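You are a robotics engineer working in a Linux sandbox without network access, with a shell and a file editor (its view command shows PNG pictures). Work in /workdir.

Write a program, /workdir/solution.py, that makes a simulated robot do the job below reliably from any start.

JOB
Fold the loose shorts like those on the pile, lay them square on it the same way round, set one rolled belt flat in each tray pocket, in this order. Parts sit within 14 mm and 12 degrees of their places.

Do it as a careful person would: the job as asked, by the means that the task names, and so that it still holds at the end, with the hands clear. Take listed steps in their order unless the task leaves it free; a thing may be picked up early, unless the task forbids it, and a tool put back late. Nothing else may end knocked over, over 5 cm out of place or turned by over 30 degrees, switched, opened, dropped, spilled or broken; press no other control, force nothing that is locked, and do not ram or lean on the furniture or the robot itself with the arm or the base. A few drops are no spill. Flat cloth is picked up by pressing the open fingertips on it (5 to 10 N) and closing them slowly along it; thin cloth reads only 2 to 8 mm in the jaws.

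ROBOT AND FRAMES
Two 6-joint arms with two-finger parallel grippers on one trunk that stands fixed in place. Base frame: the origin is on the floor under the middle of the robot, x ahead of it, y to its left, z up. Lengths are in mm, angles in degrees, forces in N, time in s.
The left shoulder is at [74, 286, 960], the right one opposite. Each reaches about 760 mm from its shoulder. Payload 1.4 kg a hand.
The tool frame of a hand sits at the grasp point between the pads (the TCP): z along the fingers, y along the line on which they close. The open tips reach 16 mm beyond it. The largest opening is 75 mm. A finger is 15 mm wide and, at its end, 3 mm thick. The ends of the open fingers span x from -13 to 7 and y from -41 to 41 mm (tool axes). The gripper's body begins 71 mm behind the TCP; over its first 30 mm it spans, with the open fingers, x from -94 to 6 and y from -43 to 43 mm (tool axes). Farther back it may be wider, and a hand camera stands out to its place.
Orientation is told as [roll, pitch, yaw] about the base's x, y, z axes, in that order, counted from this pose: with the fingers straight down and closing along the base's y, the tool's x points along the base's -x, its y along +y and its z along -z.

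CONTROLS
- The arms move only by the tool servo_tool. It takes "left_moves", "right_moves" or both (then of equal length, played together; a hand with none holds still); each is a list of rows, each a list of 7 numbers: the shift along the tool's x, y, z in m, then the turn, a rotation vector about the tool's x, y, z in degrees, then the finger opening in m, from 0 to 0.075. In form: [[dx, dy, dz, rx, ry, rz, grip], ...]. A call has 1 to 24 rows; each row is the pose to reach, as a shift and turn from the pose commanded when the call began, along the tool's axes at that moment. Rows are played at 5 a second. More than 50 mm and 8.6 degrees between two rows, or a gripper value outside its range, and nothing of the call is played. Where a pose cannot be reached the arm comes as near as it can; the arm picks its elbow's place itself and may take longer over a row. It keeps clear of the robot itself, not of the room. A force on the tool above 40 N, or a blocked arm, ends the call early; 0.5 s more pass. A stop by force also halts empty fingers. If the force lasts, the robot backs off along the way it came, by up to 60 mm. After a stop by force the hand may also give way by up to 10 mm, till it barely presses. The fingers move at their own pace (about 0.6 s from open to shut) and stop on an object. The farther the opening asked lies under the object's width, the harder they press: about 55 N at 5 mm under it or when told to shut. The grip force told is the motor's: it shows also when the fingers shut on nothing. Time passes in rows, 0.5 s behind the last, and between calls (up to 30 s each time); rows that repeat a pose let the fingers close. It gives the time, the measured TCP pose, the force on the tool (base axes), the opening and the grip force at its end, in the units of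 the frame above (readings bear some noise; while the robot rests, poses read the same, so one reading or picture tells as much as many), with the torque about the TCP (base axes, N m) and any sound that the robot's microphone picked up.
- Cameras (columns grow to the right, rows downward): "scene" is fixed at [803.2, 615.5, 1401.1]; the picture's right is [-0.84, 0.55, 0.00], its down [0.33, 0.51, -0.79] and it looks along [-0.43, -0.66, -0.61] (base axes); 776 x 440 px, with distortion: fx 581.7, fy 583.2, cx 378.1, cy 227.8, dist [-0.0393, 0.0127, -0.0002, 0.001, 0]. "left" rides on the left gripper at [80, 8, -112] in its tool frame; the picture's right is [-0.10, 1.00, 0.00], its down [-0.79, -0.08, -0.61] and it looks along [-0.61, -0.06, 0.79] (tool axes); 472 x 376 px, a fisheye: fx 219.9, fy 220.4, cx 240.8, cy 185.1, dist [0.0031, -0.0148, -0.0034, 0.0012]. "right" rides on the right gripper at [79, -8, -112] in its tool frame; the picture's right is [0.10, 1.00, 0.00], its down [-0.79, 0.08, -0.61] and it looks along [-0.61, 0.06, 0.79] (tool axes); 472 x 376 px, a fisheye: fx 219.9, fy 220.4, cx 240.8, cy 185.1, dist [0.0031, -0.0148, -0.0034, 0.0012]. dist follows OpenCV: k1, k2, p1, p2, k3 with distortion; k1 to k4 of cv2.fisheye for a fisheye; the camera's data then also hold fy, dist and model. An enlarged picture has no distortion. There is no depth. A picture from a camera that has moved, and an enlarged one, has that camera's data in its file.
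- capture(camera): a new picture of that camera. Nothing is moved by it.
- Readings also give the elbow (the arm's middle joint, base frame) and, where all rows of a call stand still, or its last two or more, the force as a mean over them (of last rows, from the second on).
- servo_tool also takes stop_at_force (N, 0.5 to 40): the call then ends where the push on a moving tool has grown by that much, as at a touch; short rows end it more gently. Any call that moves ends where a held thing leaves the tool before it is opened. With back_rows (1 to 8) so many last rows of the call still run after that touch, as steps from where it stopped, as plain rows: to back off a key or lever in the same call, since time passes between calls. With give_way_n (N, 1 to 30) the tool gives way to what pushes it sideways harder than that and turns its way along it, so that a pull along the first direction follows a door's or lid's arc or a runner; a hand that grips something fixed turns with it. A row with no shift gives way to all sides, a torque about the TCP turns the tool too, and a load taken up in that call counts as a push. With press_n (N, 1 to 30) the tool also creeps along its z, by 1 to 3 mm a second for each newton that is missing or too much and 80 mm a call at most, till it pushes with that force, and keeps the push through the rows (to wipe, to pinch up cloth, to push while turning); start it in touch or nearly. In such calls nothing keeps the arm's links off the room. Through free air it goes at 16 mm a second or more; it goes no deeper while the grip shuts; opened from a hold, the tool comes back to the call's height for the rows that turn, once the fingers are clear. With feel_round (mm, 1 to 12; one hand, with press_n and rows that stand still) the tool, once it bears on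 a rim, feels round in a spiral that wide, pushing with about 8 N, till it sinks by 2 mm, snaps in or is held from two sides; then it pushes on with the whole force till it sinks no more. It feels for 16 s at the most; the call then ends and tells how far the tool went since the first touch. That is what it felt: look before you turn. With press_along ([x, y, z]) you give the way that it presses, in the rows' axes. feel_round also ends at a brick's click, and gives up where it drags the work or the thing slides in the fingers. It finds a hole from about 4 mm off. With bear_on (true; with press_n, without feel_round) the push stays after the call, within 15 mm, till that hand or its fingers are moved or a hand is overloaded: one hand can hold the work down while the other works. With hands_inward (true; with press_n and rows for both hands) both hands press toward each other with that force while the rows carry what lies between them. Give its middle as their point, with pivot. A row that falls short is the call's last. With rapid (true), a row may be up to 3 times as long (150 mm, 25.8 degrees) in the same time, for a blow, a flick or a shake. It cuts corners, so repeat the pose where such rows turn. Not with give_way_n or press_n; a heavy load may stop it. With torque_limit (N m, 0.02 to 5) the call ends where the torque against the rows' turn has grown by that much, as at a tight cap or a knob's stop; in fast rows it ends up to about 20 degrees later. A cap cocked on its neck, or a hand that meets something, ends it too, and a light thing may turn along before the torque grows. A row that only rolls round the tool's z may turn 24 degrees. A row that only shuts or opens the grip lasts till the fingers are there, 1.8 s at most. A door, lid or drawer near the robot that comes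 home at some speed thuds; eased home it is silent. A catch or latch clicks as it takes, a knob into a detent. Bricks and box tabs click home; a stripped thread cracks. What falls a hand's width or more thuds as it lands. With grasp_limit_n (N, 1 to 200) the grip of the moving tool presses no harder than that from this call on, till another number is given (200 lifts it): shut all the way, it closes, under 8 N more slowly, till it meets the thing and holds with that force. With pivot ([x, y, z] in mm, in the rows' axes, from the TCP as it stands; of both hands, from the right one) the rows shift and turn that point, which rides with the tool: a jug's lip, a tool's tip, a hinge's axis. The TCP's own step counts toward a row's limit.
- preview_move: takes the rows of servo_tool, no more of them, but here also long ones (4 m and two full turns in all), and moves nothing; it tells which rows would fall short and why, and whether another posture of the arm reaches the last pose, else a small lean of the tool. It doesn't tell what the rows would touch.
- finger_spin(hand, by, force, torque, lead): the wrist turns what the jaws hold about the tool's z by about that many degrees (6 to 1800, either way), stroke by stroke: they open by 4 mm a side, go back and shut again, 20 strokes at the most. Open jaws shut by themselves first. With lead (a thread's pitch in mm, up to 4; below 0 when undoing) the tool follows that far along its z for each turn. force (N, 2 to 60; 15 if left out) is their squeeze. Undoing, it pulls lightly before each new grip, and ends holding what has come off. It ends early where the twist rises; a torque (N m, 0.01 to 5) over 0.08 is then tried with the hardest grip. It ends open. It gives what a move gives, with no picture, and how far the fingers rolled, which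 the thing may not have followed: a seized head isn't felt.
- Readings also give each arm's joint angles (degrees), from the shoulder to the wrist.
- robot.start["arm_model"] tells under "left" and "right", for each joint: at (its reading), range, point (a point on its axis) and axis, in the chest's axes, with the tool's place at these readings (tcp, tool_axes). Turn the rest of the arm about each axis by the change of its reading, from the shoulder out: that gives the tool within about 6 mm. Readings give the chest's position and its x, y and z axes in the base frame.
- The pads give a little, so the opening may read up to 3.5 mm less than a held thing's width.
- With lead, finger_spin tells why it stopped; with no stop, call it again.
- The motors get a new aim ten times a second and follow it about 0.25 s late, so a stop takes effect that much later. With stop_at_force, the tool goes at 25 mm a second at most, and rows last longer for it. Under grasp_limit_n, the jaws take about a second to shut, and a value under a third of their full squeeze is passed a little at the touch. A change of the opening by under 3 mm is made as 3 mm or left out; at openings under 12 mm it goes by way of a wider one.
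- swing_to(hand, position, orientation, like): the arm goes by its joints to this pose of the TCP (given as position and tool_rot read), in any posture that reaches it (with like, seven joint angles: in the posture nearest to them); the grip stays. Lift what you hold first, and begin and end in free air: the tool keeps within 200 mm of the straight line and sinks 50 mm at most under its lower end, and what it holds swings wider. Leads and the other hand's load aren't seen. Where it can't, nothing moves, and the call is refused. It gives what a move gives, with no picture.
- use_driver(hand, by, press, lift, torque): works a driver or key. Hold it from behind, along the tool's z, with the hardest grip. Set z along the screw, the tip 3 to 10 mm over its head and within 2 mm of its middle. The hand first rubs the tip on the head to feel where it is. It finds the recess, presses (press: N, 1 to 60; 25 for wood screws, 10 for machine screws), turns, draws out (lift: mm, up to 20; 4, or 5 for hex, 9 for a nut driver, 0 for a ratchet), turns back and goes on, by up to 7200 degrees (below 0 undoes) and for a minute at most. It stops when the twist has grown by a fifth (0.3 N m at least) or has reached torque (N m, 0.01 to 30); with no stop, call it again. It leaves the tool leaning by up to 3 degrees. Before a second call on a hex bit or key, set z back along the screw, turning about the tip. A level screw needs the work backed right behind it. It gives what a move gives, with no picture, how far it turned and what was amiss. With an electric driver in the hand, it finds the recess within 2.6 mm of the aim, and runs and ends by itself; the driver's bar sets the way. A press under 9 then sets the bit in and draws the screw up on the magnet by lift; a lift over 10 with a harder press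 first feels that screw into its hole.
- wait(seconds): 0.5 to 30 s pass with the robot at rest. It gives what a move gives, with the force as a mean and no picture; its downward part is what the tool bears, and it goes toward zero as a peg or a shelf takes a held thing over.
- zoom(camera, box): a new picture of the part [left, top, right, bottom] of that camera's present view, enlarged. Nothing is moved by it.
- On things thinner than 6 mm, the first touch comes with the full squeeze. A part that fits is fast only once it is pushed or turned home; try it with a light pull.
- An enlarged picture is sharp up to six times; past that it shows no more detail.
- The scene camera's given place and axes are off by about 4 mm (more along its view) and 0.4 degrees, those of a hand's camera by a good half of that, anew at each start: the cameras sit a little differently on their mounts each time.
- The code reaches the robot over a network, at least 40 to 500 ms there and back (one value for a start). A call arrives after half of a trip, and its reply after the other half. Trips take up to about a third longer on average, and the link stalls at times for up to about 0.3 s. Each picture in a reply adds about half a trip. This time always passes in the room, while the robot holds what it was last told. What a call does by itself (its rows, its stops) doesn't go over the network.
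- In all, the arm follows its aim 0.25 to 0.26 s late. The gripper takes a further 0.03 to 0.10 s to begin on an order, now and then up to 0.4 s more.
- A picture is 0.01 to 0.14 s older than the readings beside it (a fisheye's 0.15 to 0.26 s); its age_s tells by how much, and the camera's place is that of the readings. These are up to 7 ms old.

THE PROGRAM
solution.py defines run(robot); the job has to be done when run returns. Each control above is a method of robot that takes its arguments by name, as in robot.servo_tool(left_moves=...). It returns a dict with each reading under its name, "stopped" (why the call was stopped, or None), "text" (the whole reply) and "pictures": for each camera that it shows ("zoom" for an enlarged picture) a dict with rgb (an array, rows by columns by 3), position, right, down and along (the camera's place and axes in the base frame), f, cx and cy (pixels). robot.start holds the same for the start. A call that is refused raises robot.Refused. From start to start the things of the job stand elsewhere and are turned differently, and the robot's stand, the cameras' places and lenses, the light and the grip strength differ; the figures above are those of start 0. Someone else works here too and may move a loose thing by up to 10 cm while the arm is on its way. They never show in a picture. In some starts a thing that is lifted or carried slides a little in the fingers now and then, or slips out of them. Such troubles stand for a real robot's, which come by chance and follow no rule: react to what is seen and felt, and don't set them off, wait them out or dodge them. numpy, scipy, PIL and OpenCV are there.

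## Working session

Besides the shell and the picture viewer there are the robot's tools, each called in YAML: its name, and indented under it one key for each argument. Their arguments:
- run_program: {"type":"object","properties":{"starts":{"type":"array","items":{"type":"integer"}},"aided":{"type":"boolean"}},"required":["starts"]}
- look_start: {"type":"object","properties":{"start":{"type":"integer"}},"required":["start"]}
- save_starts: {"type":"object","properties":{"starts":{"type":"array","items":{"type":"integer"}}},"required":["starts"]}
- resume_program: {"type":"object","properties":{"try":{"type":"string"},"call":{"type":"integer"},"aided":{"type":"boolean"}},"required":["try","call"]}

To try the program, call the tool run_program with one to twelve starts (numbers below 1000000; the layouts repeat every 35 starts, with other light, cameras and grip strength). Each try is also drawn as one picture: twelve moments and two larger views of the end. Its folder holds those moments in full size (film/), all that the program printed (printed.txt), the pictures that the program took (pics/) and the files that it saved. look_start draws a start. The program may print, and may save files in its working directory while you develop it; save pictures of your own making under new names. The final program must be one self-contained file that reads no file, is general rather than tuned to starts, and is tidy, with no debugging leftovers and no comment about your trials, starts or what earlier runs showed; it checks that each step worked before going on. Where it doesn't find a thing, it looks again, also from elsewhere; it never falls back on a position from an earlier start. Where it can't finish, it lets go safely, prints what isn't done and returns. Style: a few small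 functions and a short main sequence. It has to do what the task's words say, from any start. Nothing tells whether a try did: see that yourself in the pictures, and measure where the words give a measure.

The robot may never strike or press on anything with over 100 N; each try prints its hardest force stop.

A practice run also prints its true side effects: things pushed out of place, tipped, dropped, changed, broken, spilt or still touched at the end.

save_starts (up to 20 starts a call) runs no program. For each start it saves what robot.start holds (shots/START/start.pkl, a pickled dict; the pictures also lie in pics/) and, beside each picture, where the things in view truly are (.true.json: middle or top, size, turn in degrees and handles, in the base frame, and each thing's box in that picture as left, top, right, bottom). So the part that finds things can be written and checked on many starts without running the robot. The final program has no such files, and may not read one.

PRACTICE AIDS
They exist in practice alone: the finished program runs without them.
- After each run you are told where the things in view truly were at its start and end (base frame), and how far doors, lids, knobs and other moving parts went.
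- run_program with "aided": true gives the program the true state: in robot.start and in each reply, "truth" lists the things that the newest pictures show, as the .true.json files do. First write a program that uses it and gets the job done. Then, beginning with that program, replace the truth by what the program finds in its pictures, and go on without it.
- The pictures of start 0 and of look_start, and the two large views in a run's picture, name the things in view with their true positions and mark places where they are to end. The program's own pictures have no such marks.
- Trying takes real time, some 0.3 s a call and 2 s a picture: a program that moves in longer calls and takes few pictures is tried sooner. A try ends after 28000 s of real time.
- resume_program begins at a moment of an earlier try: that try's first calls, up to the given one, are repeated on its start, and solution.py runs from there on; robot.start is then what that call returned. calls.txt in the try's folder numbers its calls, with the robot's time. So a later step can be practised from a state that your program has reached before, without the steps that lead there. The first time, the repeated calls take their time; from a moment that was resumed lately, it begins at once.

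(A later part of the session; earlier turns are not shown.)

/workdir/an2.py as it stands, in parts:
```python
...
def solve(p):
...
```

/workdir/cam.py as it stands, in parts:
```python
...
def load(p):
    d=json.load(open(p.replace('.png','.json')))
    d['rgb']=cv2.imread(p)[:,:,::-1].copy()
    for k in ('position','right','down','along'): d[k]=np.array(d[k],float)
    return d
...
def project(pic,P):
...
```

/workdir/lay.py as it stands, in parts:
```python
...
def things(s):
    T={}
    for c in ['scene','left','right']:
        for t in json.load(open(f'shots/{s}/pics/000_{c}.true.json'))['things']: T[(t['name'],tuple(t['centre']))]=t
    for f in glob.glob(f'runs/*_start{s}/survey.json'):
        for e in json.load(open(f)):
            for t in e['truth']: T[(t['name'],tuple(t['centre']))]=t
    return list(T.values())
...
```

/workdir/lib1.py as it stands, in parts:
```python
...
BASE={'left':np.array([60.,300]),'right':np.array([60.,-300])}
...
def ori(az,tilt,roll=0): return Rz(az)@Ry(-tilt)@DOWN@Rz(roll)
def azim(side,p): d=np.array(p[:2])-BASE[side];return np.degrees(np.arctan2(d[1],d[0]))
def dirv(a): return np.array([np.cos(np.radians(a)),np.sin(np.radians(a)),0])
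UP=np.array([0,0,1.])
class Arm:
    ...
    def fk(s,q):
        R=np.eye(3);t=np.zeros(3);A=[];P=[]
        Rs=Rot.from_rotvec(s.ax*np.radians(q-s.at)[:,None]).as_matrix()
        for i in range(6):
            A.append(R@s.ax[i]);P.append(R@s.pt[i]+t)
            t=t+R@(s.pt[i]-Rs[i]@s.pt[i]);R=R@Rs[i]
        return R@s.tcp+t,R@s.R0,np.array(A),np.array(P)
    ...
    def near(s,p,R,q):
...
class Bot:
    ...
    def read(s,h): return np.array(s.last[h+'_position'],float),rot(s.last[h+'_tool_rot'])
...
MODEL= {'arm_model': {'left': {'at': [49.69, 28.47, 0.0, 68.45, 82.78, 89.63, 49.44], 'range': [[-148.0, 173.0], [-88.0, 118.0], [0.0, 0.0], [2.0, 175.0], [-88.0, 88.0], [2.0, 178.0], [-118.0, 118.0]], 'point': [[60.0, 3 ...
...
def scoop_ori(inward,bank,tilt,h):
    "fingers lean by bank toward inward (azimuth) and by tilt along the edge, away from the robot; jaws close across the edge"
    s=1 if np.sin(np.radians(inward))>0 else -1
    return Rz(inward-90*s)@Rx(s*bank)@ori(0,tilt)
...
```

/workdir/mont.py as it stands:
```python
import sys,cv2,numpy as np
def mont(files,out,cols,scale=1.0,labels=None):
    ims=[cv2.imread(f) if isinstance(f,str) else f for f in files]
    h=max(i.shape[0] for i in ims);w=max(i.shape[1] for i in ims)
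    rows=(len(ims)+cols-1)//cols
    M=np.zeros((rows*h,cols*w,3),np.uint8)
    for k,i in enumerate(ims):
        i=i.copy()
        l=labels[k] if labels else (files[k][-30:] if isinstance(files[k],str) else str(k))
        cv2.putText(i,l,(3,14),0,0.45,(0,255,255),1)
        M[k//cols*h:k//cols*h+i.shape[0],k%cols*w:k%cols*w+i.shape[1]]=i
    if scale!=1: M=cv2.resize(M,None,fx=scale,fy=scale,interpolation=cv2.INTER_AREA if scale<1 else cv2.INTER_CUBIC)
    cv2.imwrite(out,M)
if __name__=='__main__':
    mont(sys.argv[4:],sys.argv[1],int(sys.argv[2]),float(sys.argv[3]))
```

View /workdir/v/a.png

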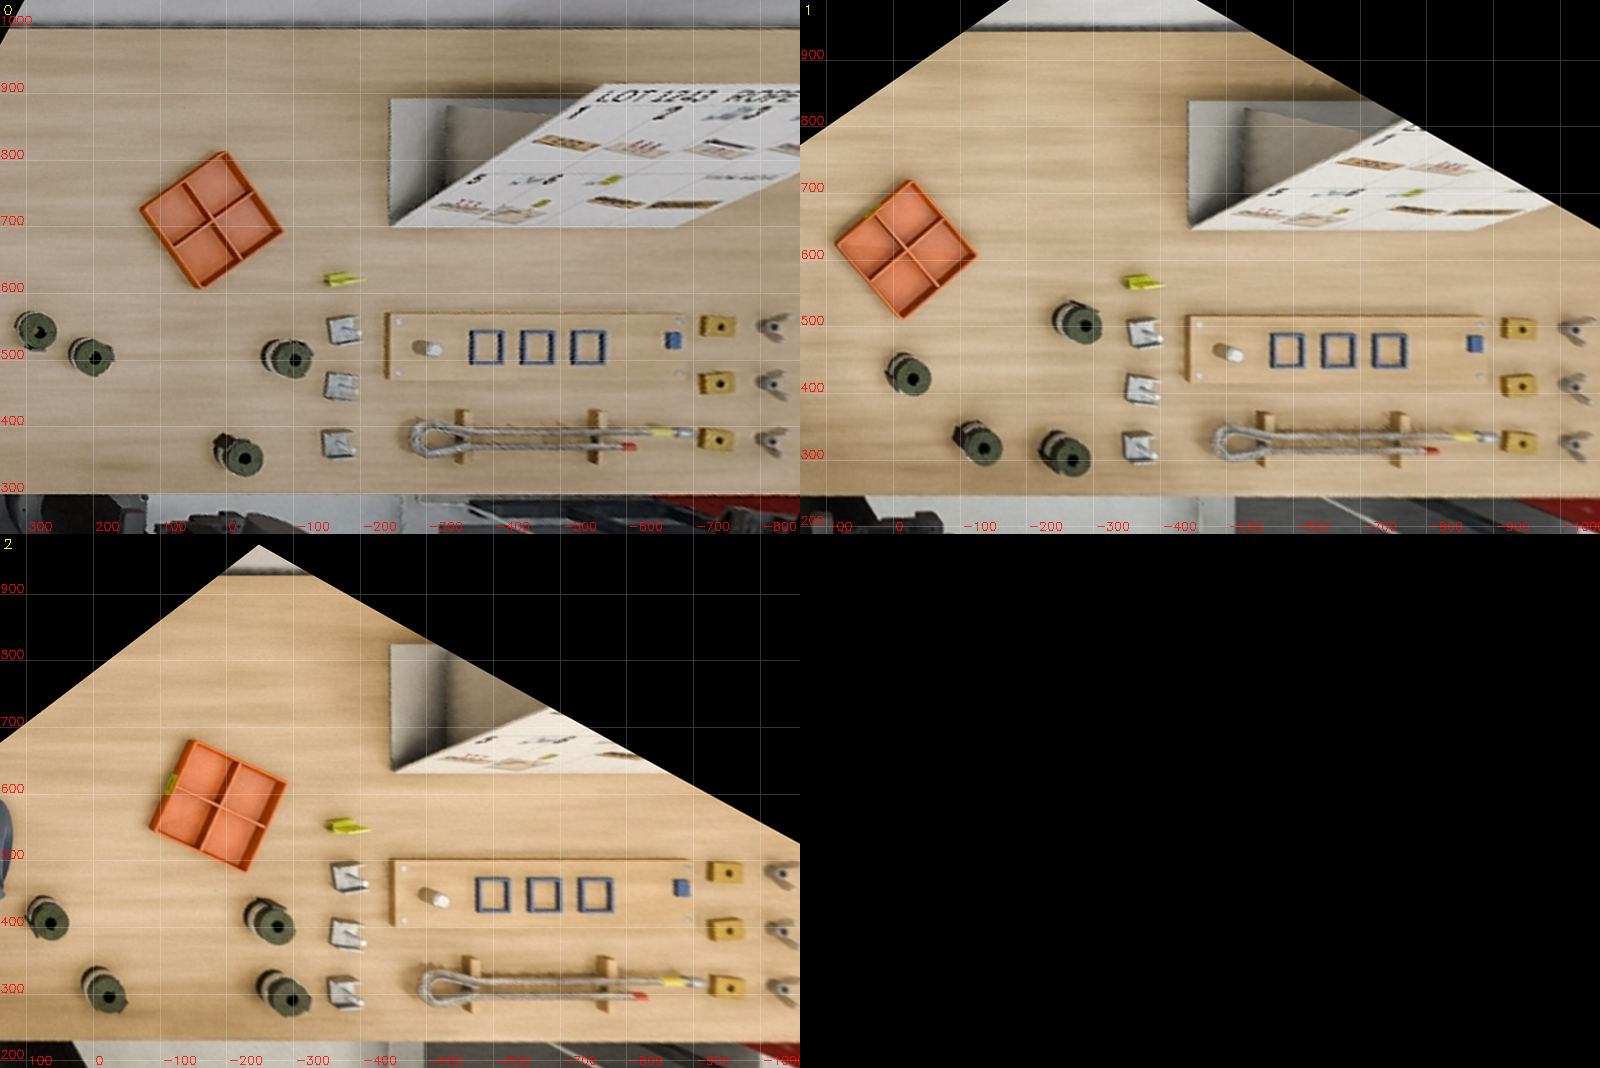

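```bash
cd /workdir; cat > t2.py <<'E'
from lay import *
from cam import *
np.set_printoptions(precision=2,suppress=True,linewidth=200)
for s in range(35):
    T=things(s);cl=sorted([t['centre'] for t in T if t['name']=='clip body'])
    tr=[t for t in T if 'tray' in t['name']][0];B=[t['centre'] for t in T if 'belt' in t['name']]
    r=lambda p,y:int(np.hypot(p[0]-60,p[1]-y))
    print(s,'x0',cl[0][0]-80,'Y',cl[0][1],'tray',tr['centre'][:2],int(tr['yaw'])%90,'rL',r(tr['centre'],300),'rR',r(tr['centre'],-300),'belts rR',[r(b,-300) for b in B])
D=pickle.load(open('runs/016_start40/cal.pkl','rb'))
X,Y=np.meshgrid(np.arange(350,800,10.),np.arange(-400,500,10.))
for e in D[::4]:
    p=e['pic'];uv=project(p,np.stack([X,Y,0*X+740],-1)).reshape(-1,2);ok=np.hypot(*(uv-[240,186]).T)<180
    c=np.log(p['rgb'][uv[ok,1].astype(int),uv[ok,0].astype(int)]+4.);l=c.mean(1);m=np.median(c[l>np.median(l)],0)
    print(e['cam'],m.mean().round(2),-np.diff(m))
E
python3 t2.py
```

```text
0 x0 290.0 Y -410.0 tray [664.0, -195.0] 67 rL 780 rR 613 belts rR [460, 300, 439, 438]
1 x0 240.0 Y -460.0 tray [676.0, -133.0] 76 rL 752 rR 638 belts rR [496, 350, 285, 373]
2 x0 140.0 Y -360.0 tray [600.0, 76.0] 68 rL 584 rR 658 belts rR [226, 414, 495, 459]
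3 x0 240.0 Y -360.0 tray [614.0, -12.0] 41 rL 635 rR 624 belts rR [327, 468, 259, 449]
4 x0 190.0 Y -210.0 tray [530.0, 102.0] 22 rL 510 rR 618 belts rR [391, 430, 606, 487]
5 x0 240.0 Y -560.0 tray [680.0, -356.0] 5 rL 902 rR 622 belts rR [300, 319, 487, 302]
6 x0 240.0 Y -210.0 tray [599.0, 197.0] 82 rL 548 rR 733 belts rR [543, 479, 351, 645]
7 x0 240.0 Y -460.0 tray [680.0, -228.0] 36 rL 814 rR 624 belts rR [344, 288, 576, 451]
8 x0 240.0 Y -360.0 tray [596.0, -174.0] 65 rL 715 rR 550 belts rR [372, 265, 400, 533]
9 x0 190.0 Y -310.0 tray [534.0, -118.0] 81 rL 631 rR 507 belts rR [478, 391, 390, 285]
10 x0 190.0 Y -410.0 tray [614.0, -135.0] 85 rL 704 rR 578 belts rR [406, 200, 294, 405]
11 x0 240.0 Y -360.0 tray [674.0, 34.0] 38 rL 669 rR 698 belts rR [379, 376, 490, 298]
12 x0 290.0 Y -410.0 tray [747.0, -97.0] 67 rL 793 rR 716 belts rR [366, 345, 480, 502]
13 x0 290.0 Y -410.0 tray [579.0, -93.0] 10 rL 651 rR 558 belts rR [374, 335, 456, 461]
14 x0 190.0 Y -160.0 tray [658.0, 125.0] 20 rL 623 rR 733 belts rR [603, 337, 496, 504]
15 x0 190.0 Y -310.0 tray [711.0, 2.0] 65 rL 715 rR 717 belts rR [521, 356, 528, 476]
16 x0 190.0 Y -310.0 tray [613.0, -162.0] 55 rL 720 rR 569 belts rR [577, 353, 412, 424]
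17 x0 240.0 Y -360.0 tray [724.0, -49.0] 15 rL 750 rR 709 belts rR [454, 273, 552, 360]
18 x0 140.0 Y -260.0 tray [554.0, -72.0] 17 rL 618 rR 544 belts rR [405, 387, 223, 624]
19 x0 190.0 Y -410.0 tray [605.0, -24.0] 45 rL 634 rR 610 belts rR [405, 193, 343, 270]
20 x0 240.0 Y -360.0 tray [659.0, -167.0] 42 rL 759 rR 613 belts rR [357, 450, 487, 446]
21 x0 290.0 Y -410.0 tray [646.0, -152.0] 5 rL 740 rR 604 belts rR [550, 372, 533, 331]
22 x0 190.0 Y -310.0 tray [642.0, -19.0] 31 rL 663 rR 646 belts rR [565, 447, 488, 272]
23 x0 290.0 Y -410.0 tray [632.0, -178.0] 41 rL 745 rR 584 belts rR [489, 312, 421, 399]
24 x0 240.0 Y -360.0 tray [601.0, 13.0] 62 rL 612 rR 625 belts rR [467, 335, 417, 358]
25 x0 240.0 Y -360.0 tray [678.0, -60.0] 39 rL 715 rR 662 belts rR [492, 253, 332, 486]
26 x0 190.0 Y -410.0 tray [506.0, -256.0] 8 rL 712 rR 448 belts rR [570, 301, 408, 428]
27 x0 190.0 Y -210.0 tray [638.0, -7.0] 56 rL 654 rR 648 belts rR [632, 285, 462, 348]
28 x0 190.0 Y -310.0 tray [556.0, 72.0] 40 rL 545 rR 620 belts rR [568, 285, 389, 473]
29 x0 240.0 Y -360.0 tray [592.0, -219.0] 41 rL 743 rR 538 belts rR [499, 322, 316, 539]
30 x0 290.0 Y -160.0 tray [703.0, 32.0] 36 rL 696 rR 723 belts rR [418, 493, 762, 677]
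31 x0 240.0 Y -210.0 tray [565.0, 185.0] 7 rL 517 rR 700 belts rR [657, 398, 488, 362]
32 x0 240.0 Y -360.0 tray [609.0, 56.0] 33 rL 600 rR 654 belts rR [424, 307, 516, 463]
33 x0 240.0 Y -360.0 tray [625.0, -221.0] 38 rL 768 rR 570 belts rR [390, 276, 530, 402]
34 x0 190.0 Y -210.0 tray [597.0, -38.0] 2 rL 634 rR 597 belts rR [615, 279, 425, 579]
right 4.93 [0.15 0.29]
right 4.98 [0.16 0.29]
right 4.88 [0.17 0.3 ]
right 4.82 [0.19 0.32]
right 3.79 [0.04 0.17]
right 4.95 [0.17 0.31]
right 4.98 [0.17 0.3 ]
right 4.91 [0.17 0.29]
right 5.0 [0.17 0.29]
left 5.0 [0.2  0.25]
left 5.01 [0.18 0.25]
left 5.07 [0.17 0.24]
left 5.03 [0.17 0.24]
left 5.04 [0.17 0.24]
left 5.05 [0.18 0.26]
left 5.02 [0.18 0.27]
left 5.07 [0.17 0.24]
left 5.07 [0.18 0.24]
```

```bash
cd /workdir; python3 - <<'E'
from mont import mont
mont([f'shots/{i}/pics/000_{c}.png' for i in range(0,35,2) for c in ('left','right')][:30],'v/b.png',6,0.7,[f'{i}{c}' for i in range(0,35,2) for c in 'lr'])
E
```

```text
(no output)
```

View /workdir/v/b.png

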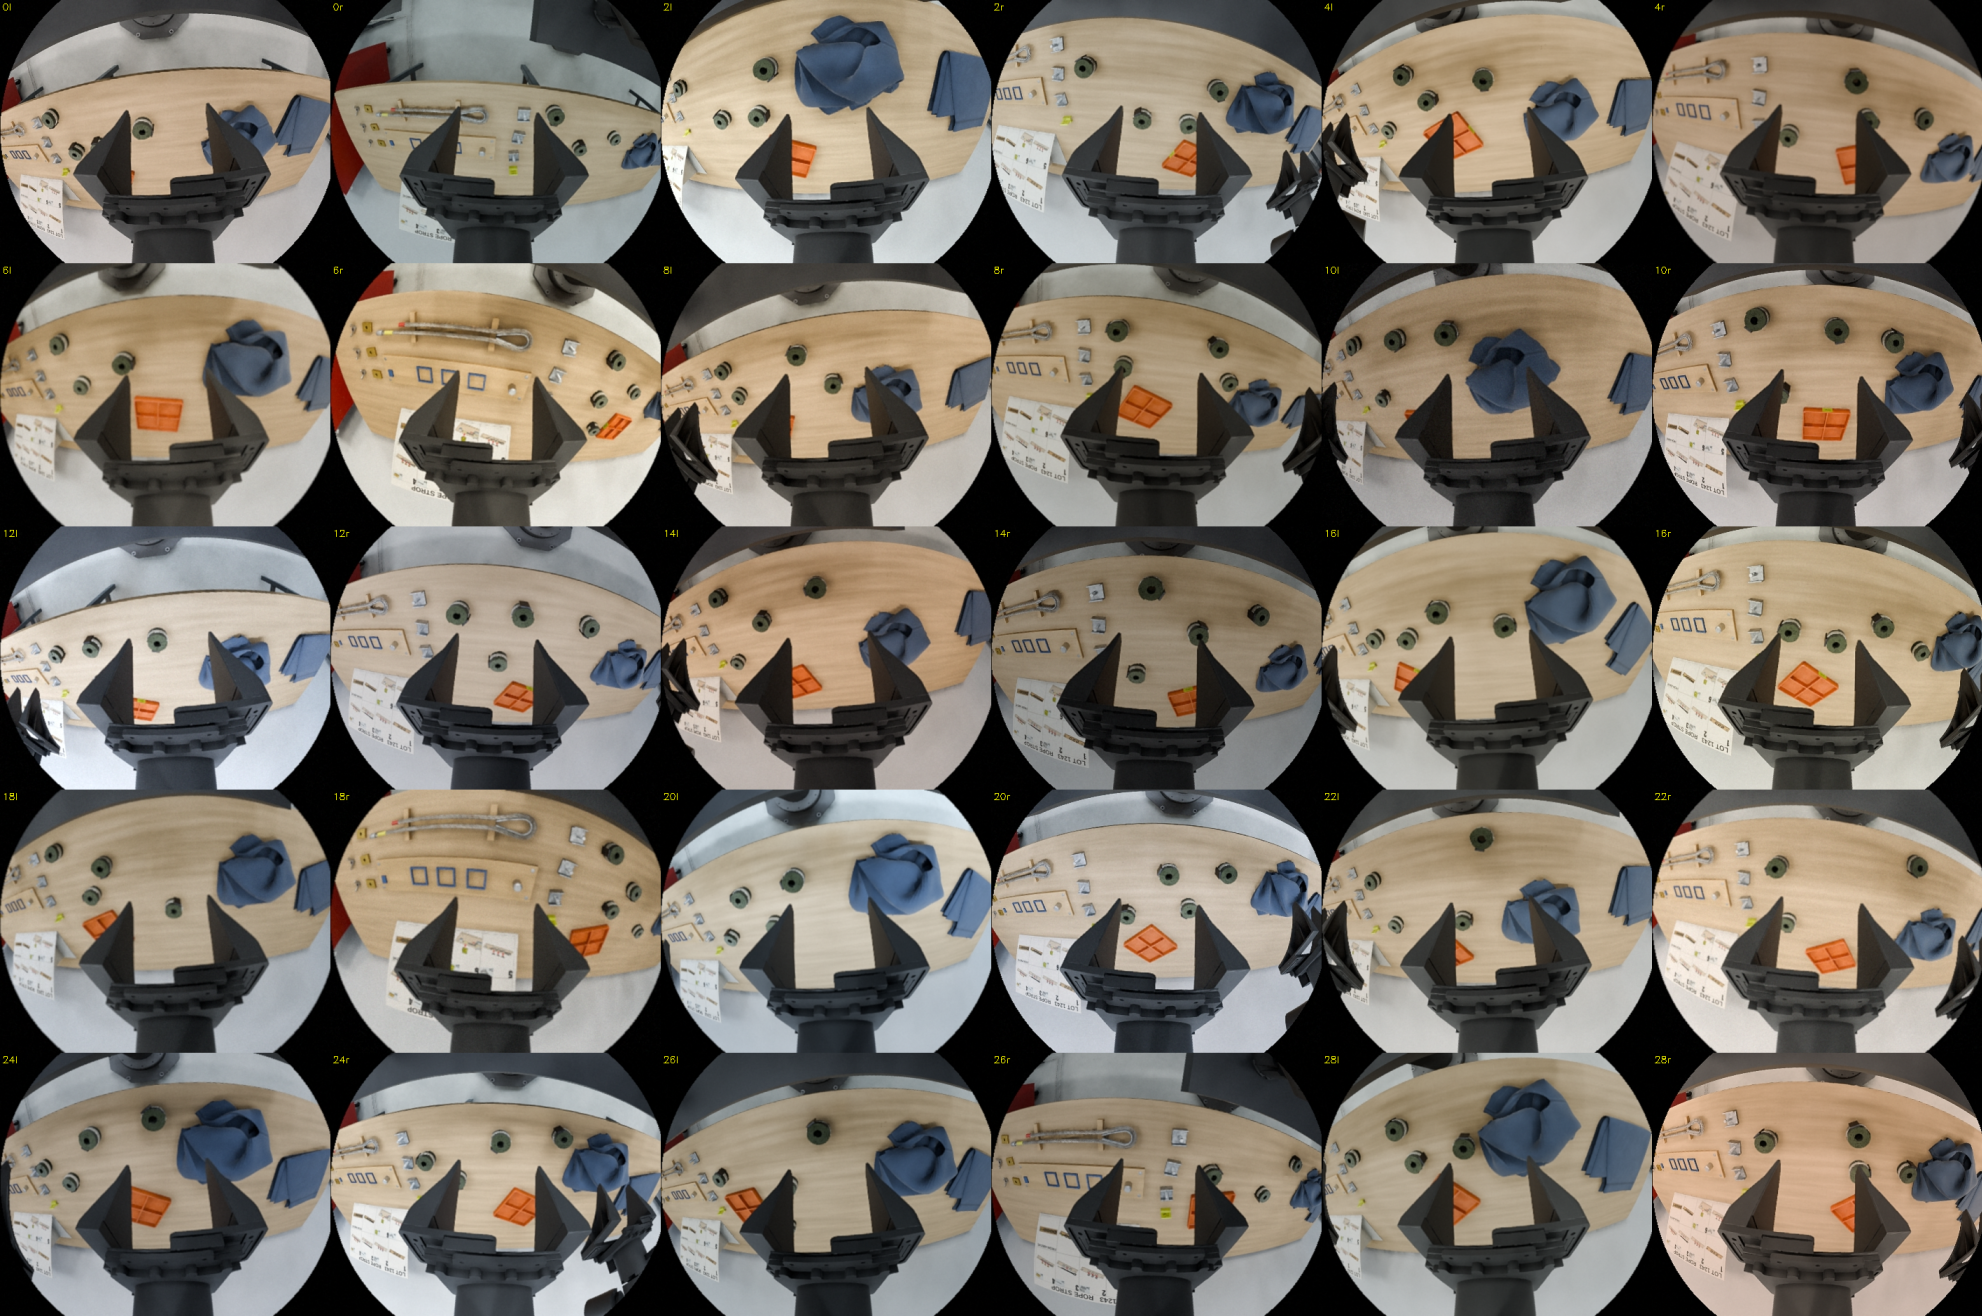

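```bash
cd /workdir; cat > design.py <<'E'
STATE=None
exec(open('lib1.py').read())
from lay import things
rng=np.random.default_rng(0)
A={h:Arm(MODEL,h) for h in BASE}
CAM={'left':(np.array([80,8,-112.]),np.array([[-.1,1,0],[-.79,-.08,-.61],[-.61,-.06,.79]])),'right':(np.array([79,-8,-112.]),np.array([[.1,1,0],[-.79,.08,-.61],[-.61,.06,.79]]))}
def tau(a,q):
    p,R,ax,pt=a.fk(q)
    ms=[(2,(pt[1]+pt[2])/2,1.3),(3,(pt[2]+pt[3])/2,1.0),(4,pt[4],0.45),(6,p+R@[0,0,-110],0.8),(6,p+R@[80,0,-112],0.06)]
    return sum((np.arange(6)<k)*(ax*np.cross(c-pt,[0,0,-9.81e-3*m])).sum(1) for k,c,m in ms)
SD=np.r_[[2.5]*6,[.001,.08,.08,.2,.5,.5],[3]*3,[.3]*3,[2]*3]
def sk(v): return np.array([[0,-v[2],v[1]],[v[2],0,-v[0]],[-v[1],v[0],0]])
def twist(h,q,c,cam):
    p,R,ax,pt=A[h].fk(q);t=tau(A[h],q);k=np.pi/180
    W=np.c_[ax.T*k,ax.T*k*t,np.zeros((3,3)),R*k*cam,np.zeros((3,3))];V=np.cross(ax,c-pt).T*k
    return W,np.c_[V,V*t,np.eye(3),np.zeros((3,3)),R*cam]
def info(h,q,P):
    p,R,ax,pt=A[h].fk(q);c=p+R@CAM[h][0];M=CAM[h][1]@R.T;W,V=twist(h,q,c,1);J=[];n=0
    for i,X in enumerate(P):
        d=X-c;r=np.linalg.norm(d);d/=r;l=M@d;th=np.arccos(l[2]);uv=l[:2]/np.hypot(*l[:2])*th*220+[240,185];m=(110 if i==4 else 35)/r*220
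        u,v=uv
        if th*220+m>215 or v<m or v>375-m or (v+m>148 and abs(u-236)-m<min(14+.75*(v-148),115)): continue
        Pj=np.eye(3)-np.outer(d,d);j=np.zeros((3,52));o=0 if h=='left' else 21
        j[:,o:o+21]=Pj@(-V/r+sk(d)@W);j[:,42+2*i:44+2*i]=Pj[:,:2]/r
        J.append(j/np.hypot(.4/220,1/r));n+=1
    if not J: return np.zeros((52,52))
    J=np.vstack(J);o=0 if h=='left' else 21
    N=J[:,o+15:o+18]*.12   # per-picture turn noise
    return J.T@np.linalg.solve(np.eye(len(J))+N@N.T,J)
def fromrel(h,r,az):
    s=1 if h=='right' else -1
    tcp,ra,z,a,t,ro=r
    p=np.r_[BASE[h],0]+dirv(az+s*tcp)*ra+UP*z;R=ori(az+s*(tcp+a),t,s*ro)
    q0=np.array([(az+s*tcp)*s,30,70,40,90,0.]);q,pp,RR=A[h].near(p,R,q0)
    return q,np.linalg.norm(pp-p)+np.linalg.norm(RR-R)*100,p,R
LS=[5,0,2,14,30,26,10,18,12]
PS=[]
for s in LS:
    T=things(s);PS.append(np.array([t['centre'] for t in T if 'belt' in t['name']]+[t['centre'] for t in T if 'tray' in t['name']]))
C=[]
while len(C)<500:
    r=np.array([rng.uniform(-25,15),rng.uniform(280,560),rng.uniform(930,1200),rng.uniform(-55,55),rng.uniform(-15,70),rng.uniform(-110,110)])
    r=np.round(r/[5,10,10,5,5,5])*[5,10,10,5,5,5]
    q,e,p,R=fromrel('right',r,0)
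    if e>3 or (p+R@[80,0,-112])[2]<950 or np.hypot(*((p+R@[100,0,-112])[:2]-BASE['right']))<230: continue
    C.append(r)
def aim(h,P): return float(np.clip(azim(h,P.mean(0)),-50,50))
def rel_q(h,q,az):
    q=q.copy();q[0]+=az*(1 if h=='right' else -1);return q
Q={h:[fromrel(h,r,0)[0] for r in C] for h in BASE}
I=np.array([[sum(info(h,rel_q(h,Q[h][k],aim(h,P)),P) for h in BASE) for k in range(len(C))] for P in PS])
W=[]
for h in BASE:
    s=1 if h=='left' else -1
    for p,R in [((600,50*s,760),ori(-20*s,35)),((680,170*s,760),ori(0,45)),((300,0,760),ori(-50*s,10)),((440,0,770),scoop_ori(-90*s,45,0,0)),((450,600*s,780),ori(40*s,30)),((400,0,1100),ori(-36*s,65)),((400,200*s,760),ori(0,0,60))]:
        q=A[h].near(np.array(p,float),R,np.array([0,30,70,40,90,0.]))[0];j=np.zeros((3,52));o=0 if h=='left' else 21;j[:,o:o+21]=twist(h,q,np.array(p,float),0)[1];W.append(j)
        j=np.zeros((3,52));j[:,o:o+21]=twist(h,q,np.array(p,float),0)[0]*300;W.append(j)
W=np.vstack(W);G=W.T@W/28
pr=np.zeros((52,52));pr[:42,:42]=np.diag(1/np.r_[SD,SD]**2)
pr[42:,42:]=np.linalg.inv(np.eye(10)*4+np.kron(np.ones((5,5)),np.eye(2))*64)
for h in BASE:
    s=1 if h=='left' else -1
    for p,R in [((400,100*s,756),ori(-20*s,0)),((600,100*s,756),ori(-20*s,35))]:
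        q=A[h].near(np.array(p,float),R,np.array([0,30,70,40,90,0.]))[0];j=np.zeros(52);o=0 if h=='left' else 21;j[o:o+21]=twist(h,q,np.array(p,float),0)[1][2]/1.5;pr+=np.outer(j,j)
cur=np.array([pr]*len(PS));sel=[]
def score(H): return np.sqrt(np.einsum('...ij,ji',np.linalg.inv(H),G))
for n in range(14):
    sc=score(cur[:,None]+I).mean(0);sc[sel]=99;k=sc.argmin();sel.append(k);cur=cur+I[:,k];print(C[k],Q['right'][k],Q['left'][k],score(cur))
print([C[k].astype(int).tolist() for k in sel])
E
time python3 design.py
```

```text
[-25. 340. 950.  35.  65. -60.] [-38.9 -20.2 153.6  -8.   46.9 -85.9] [-38.9 -20.2 153.6  -8.1  47.  -85.8] [8.9 8.2 8.3 8.4 8.1 8.9 8.3 8.9 8.1]
[  15.  350. 1000.  -55.   45.   15.] [ 27.6  -0.2 105.6  53.8 130.8  74.8] [ 27.7  -0.2 105.6  53.8 130.8  74.8] [5.3 5.1 5.4 5.4 5.  5.5 5.5 5.6 5.1]
[ -20.  410. 1120.   45.   55.  105.] [-41.1  13.1  78.5  58.4  41.5  52.6] [-41.1  13.1  78.6  58.3  41.5  52.7] [4.5 4.3 4.4 4.5 4.1 4.4 4.5 4.5 4.2]
[-10. 510. 940.  55.  10. -60.] [  -8.1   49.1   43.7   81.2   82.  -112.7] [  -8.1   49.1   43.7   81.2   82.  -112.6] [4.  4.  4.  4.  3.9 4.  4.  4.1 3.9]
[-25. 340. 950. -40.  -5. -30.] [-27.5  28.9  76.   79.1  87.    7.4] [-27.5  28.9  76.   79.1  87.    7.4] [3.7 3.8 3.7 3.7 3.6 3.7 3.8 3.9 3.7]
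[ 15. 300. 980.  10.   5. 105.] [  5.7   1.6 103.4  70.3  88.4  85.7] [  5.7   1.6 103.4  70.3  88.3  85.7] [3.6 3.6 3.6 3.5 3.5 3.6 3.6 3.7 3.5]
[  5. 410. 940. -20.  65.  90.] [  7.3  -2.  151.3 -32.6 110.1  99.8] [  7.3  -2.  151.3 -32.6 110.1  99.8] [3.5 3.5 3.5 3.4 3.4 3.5 3.5 3.6 3.4]
[ 15. 470. 970.  -0.  55. -80.] [ 22.3   7.  122.   -3.8  96.  -75.8] [ 22.3   7.  122.   -3.8  96.  -75.8] [3.4 3.5 3.4 3.4 3.3 3.4 3.4 3.5 3.4]
[ -20.  410. 1190.   10.   65.  -80.] [-16.2 -14.8  99.2  30.7  84.4 -82.7] [-16.2 -14.8  99.2  30.7  84.4 -82.6] [3.4 3.4 3.3 3.3 3.3 3.4 3.4 3.4 3.3]
[  15.  320. 1050.  -40.   25. -100.] [ 31.    2.9  90.5  72.  110.5 -46.7] [ 31.    3.   90.4  72.  110.5 -46.6] [3.3 3.4 3.3 3.3 3.3 3.3 3.3 3.4 3.3]
[ 10. 550. 940. -35.  35.   5.] [ 13.5  47.1  50.6  53.5 110.9  38.1] [ 13.6  47.1  50.5  53.6 110.9  38.1] [3.3 3.4 3.3 3.2 3.2 3.3 3.3 3.4 3.2]
[  15.  330. 1120.   -5.   50.  110.] [  6.2 -28.7 116.   42.7  87.1 107.6] [  6.3 -28.6 116.   42.7  87.1 107.6] [3.3 3.3 3.3 3.2 3.2 3.3 3.2 3.3 3.2]
[-25. 420. 980.  50.  60. 100.] [-46.5  20.4 103.2  27.6  34.8  43.7] [-46.5  20.4 103.3  27.5  34.8  43.8] [3.2 3.3 3.2 3.2 3.2 3.2 3.2 3.3 3.2]
[ 15. 530. 950. -45.  55.  65.] [ 23.3  24.9  98.   16.6 131.1 102.6] [ 23.4  24.9  98.   16.7 131.1 102.6] [3.2 3.3 3.2 3.2 3.2 3.2 3.2 3.3 3.2]
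[[-25, 340, 950, 35, 65, -60], [15, 350, 1000, -55, 45, 15], [-20, 410, 1120, 45, 55, 105], [-10, 510, 940, 55, 10, -60], [-25, 340, 950, -40, -5, -30], [15, 300, 980, 10, 5, 105], [5, 410, 940, -20, 65, 90], [15, 470, 970, 0, 55, -80], [-20, 410, 1190, 10, 65, -80], [15, 320, 1050, -40, 25, -100], [10, 550, 940, -35, 35, 5], [15, 330, 1120, -5, 50, 110], [-25, 420, 980, 50, 60, 100], [15, 530, 950, -45, 55, 65]]
real	0m13.172s
user	0m12.617s
sys	0m0.615s
```

```bash
cd /workdir; cat > t3.py <<'E'
from lay import *
from cam import *
from mont import mont
ims=[];st=[]
for s in (0,2,4,10,14,22,25,31):
  for c in ('right','scene'):
    p=load(f'shots/{s}/pics/000_{c}.png')
    T=[t for t in json.load(open(f'shots/{s}/pics/000_{c}.true.json'))['things'] if 'belt' in t['name']]
    T.sort(key=lambda t:-(t['box'][2]-t['box'][0]))
    for t in T[:2]:
        b=t['box'];cx,cy=(b[0]+b[2])/2,(b[1]+b[3])/2
        im=cv2.getRectSubPix(p['rgb'][:,:,::-1].copy(),(80,80),(cx,cy));ims.append(cv2.resize(im,None,fx=3,fy=3,interpolation=cv2.INTER_CUBIC))
mont(ims,'v/a.png',8,1)
E
python3 t3.py; cat runs/057*/calls.txt | head -20; cat vw.py
```

```text
1 2.8 s servo_tool
2 4.3 s servo_tool
3 6.0 s servo_tool
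4 9.4 s servo_tool
5 11.3 s servo_tool
6 14.0 s servo_tool
7 15.4 s servo_tool
8 17.1 s servo_tool
9 20.1 s servo_tool
10 22.0 s servo_tool
11 25.6 s servo_tool
12 27.5 s servo_tool
13 28.7 s servo_tool
14 31.1 s servo_tool
15 33.6 s servo_tool
16 37.7 s servo_tool
17 39.3 s servo_tool
18 41.0 s servo_tool
19 46.7 s servo_tool
20 47.9 s servo_tool
import sys,glob,pickle,cv2,numpy as np
from cam import *
from mont import mont
def log(R=None):
    R=R or sorted(glob.glob('runs/*/'))[-1]
    return pickle.load(open(R+'/log.pkl','rb'))
def fit(i,H,W=None):
    s=min(H/i.shape[0],(W or H*1.45)/i.shape[1]);return cv2.resize(np.ascontiguousarray(i),None,fx=s,fy=s,interpolation=cv2.INTER_AREA)Traceback (most recent call last):
  File "/workdir/t3.py", line 9, in <module>
    T.sort(key=lambda t:-(t['box'][2]-t['box'][0]))
    ~~~~~~^^^^^^^^^^^^^^^^^^^^^^^^^^^^^^^^^^^^^^^^^
  File "/workdir/t3.py", line 9, in <lambda>
    T.sort(key=lambda t:-(t['box'][2]-t['box'][0]))
                          ~^^^^^^^
KeyError: 'box'
```

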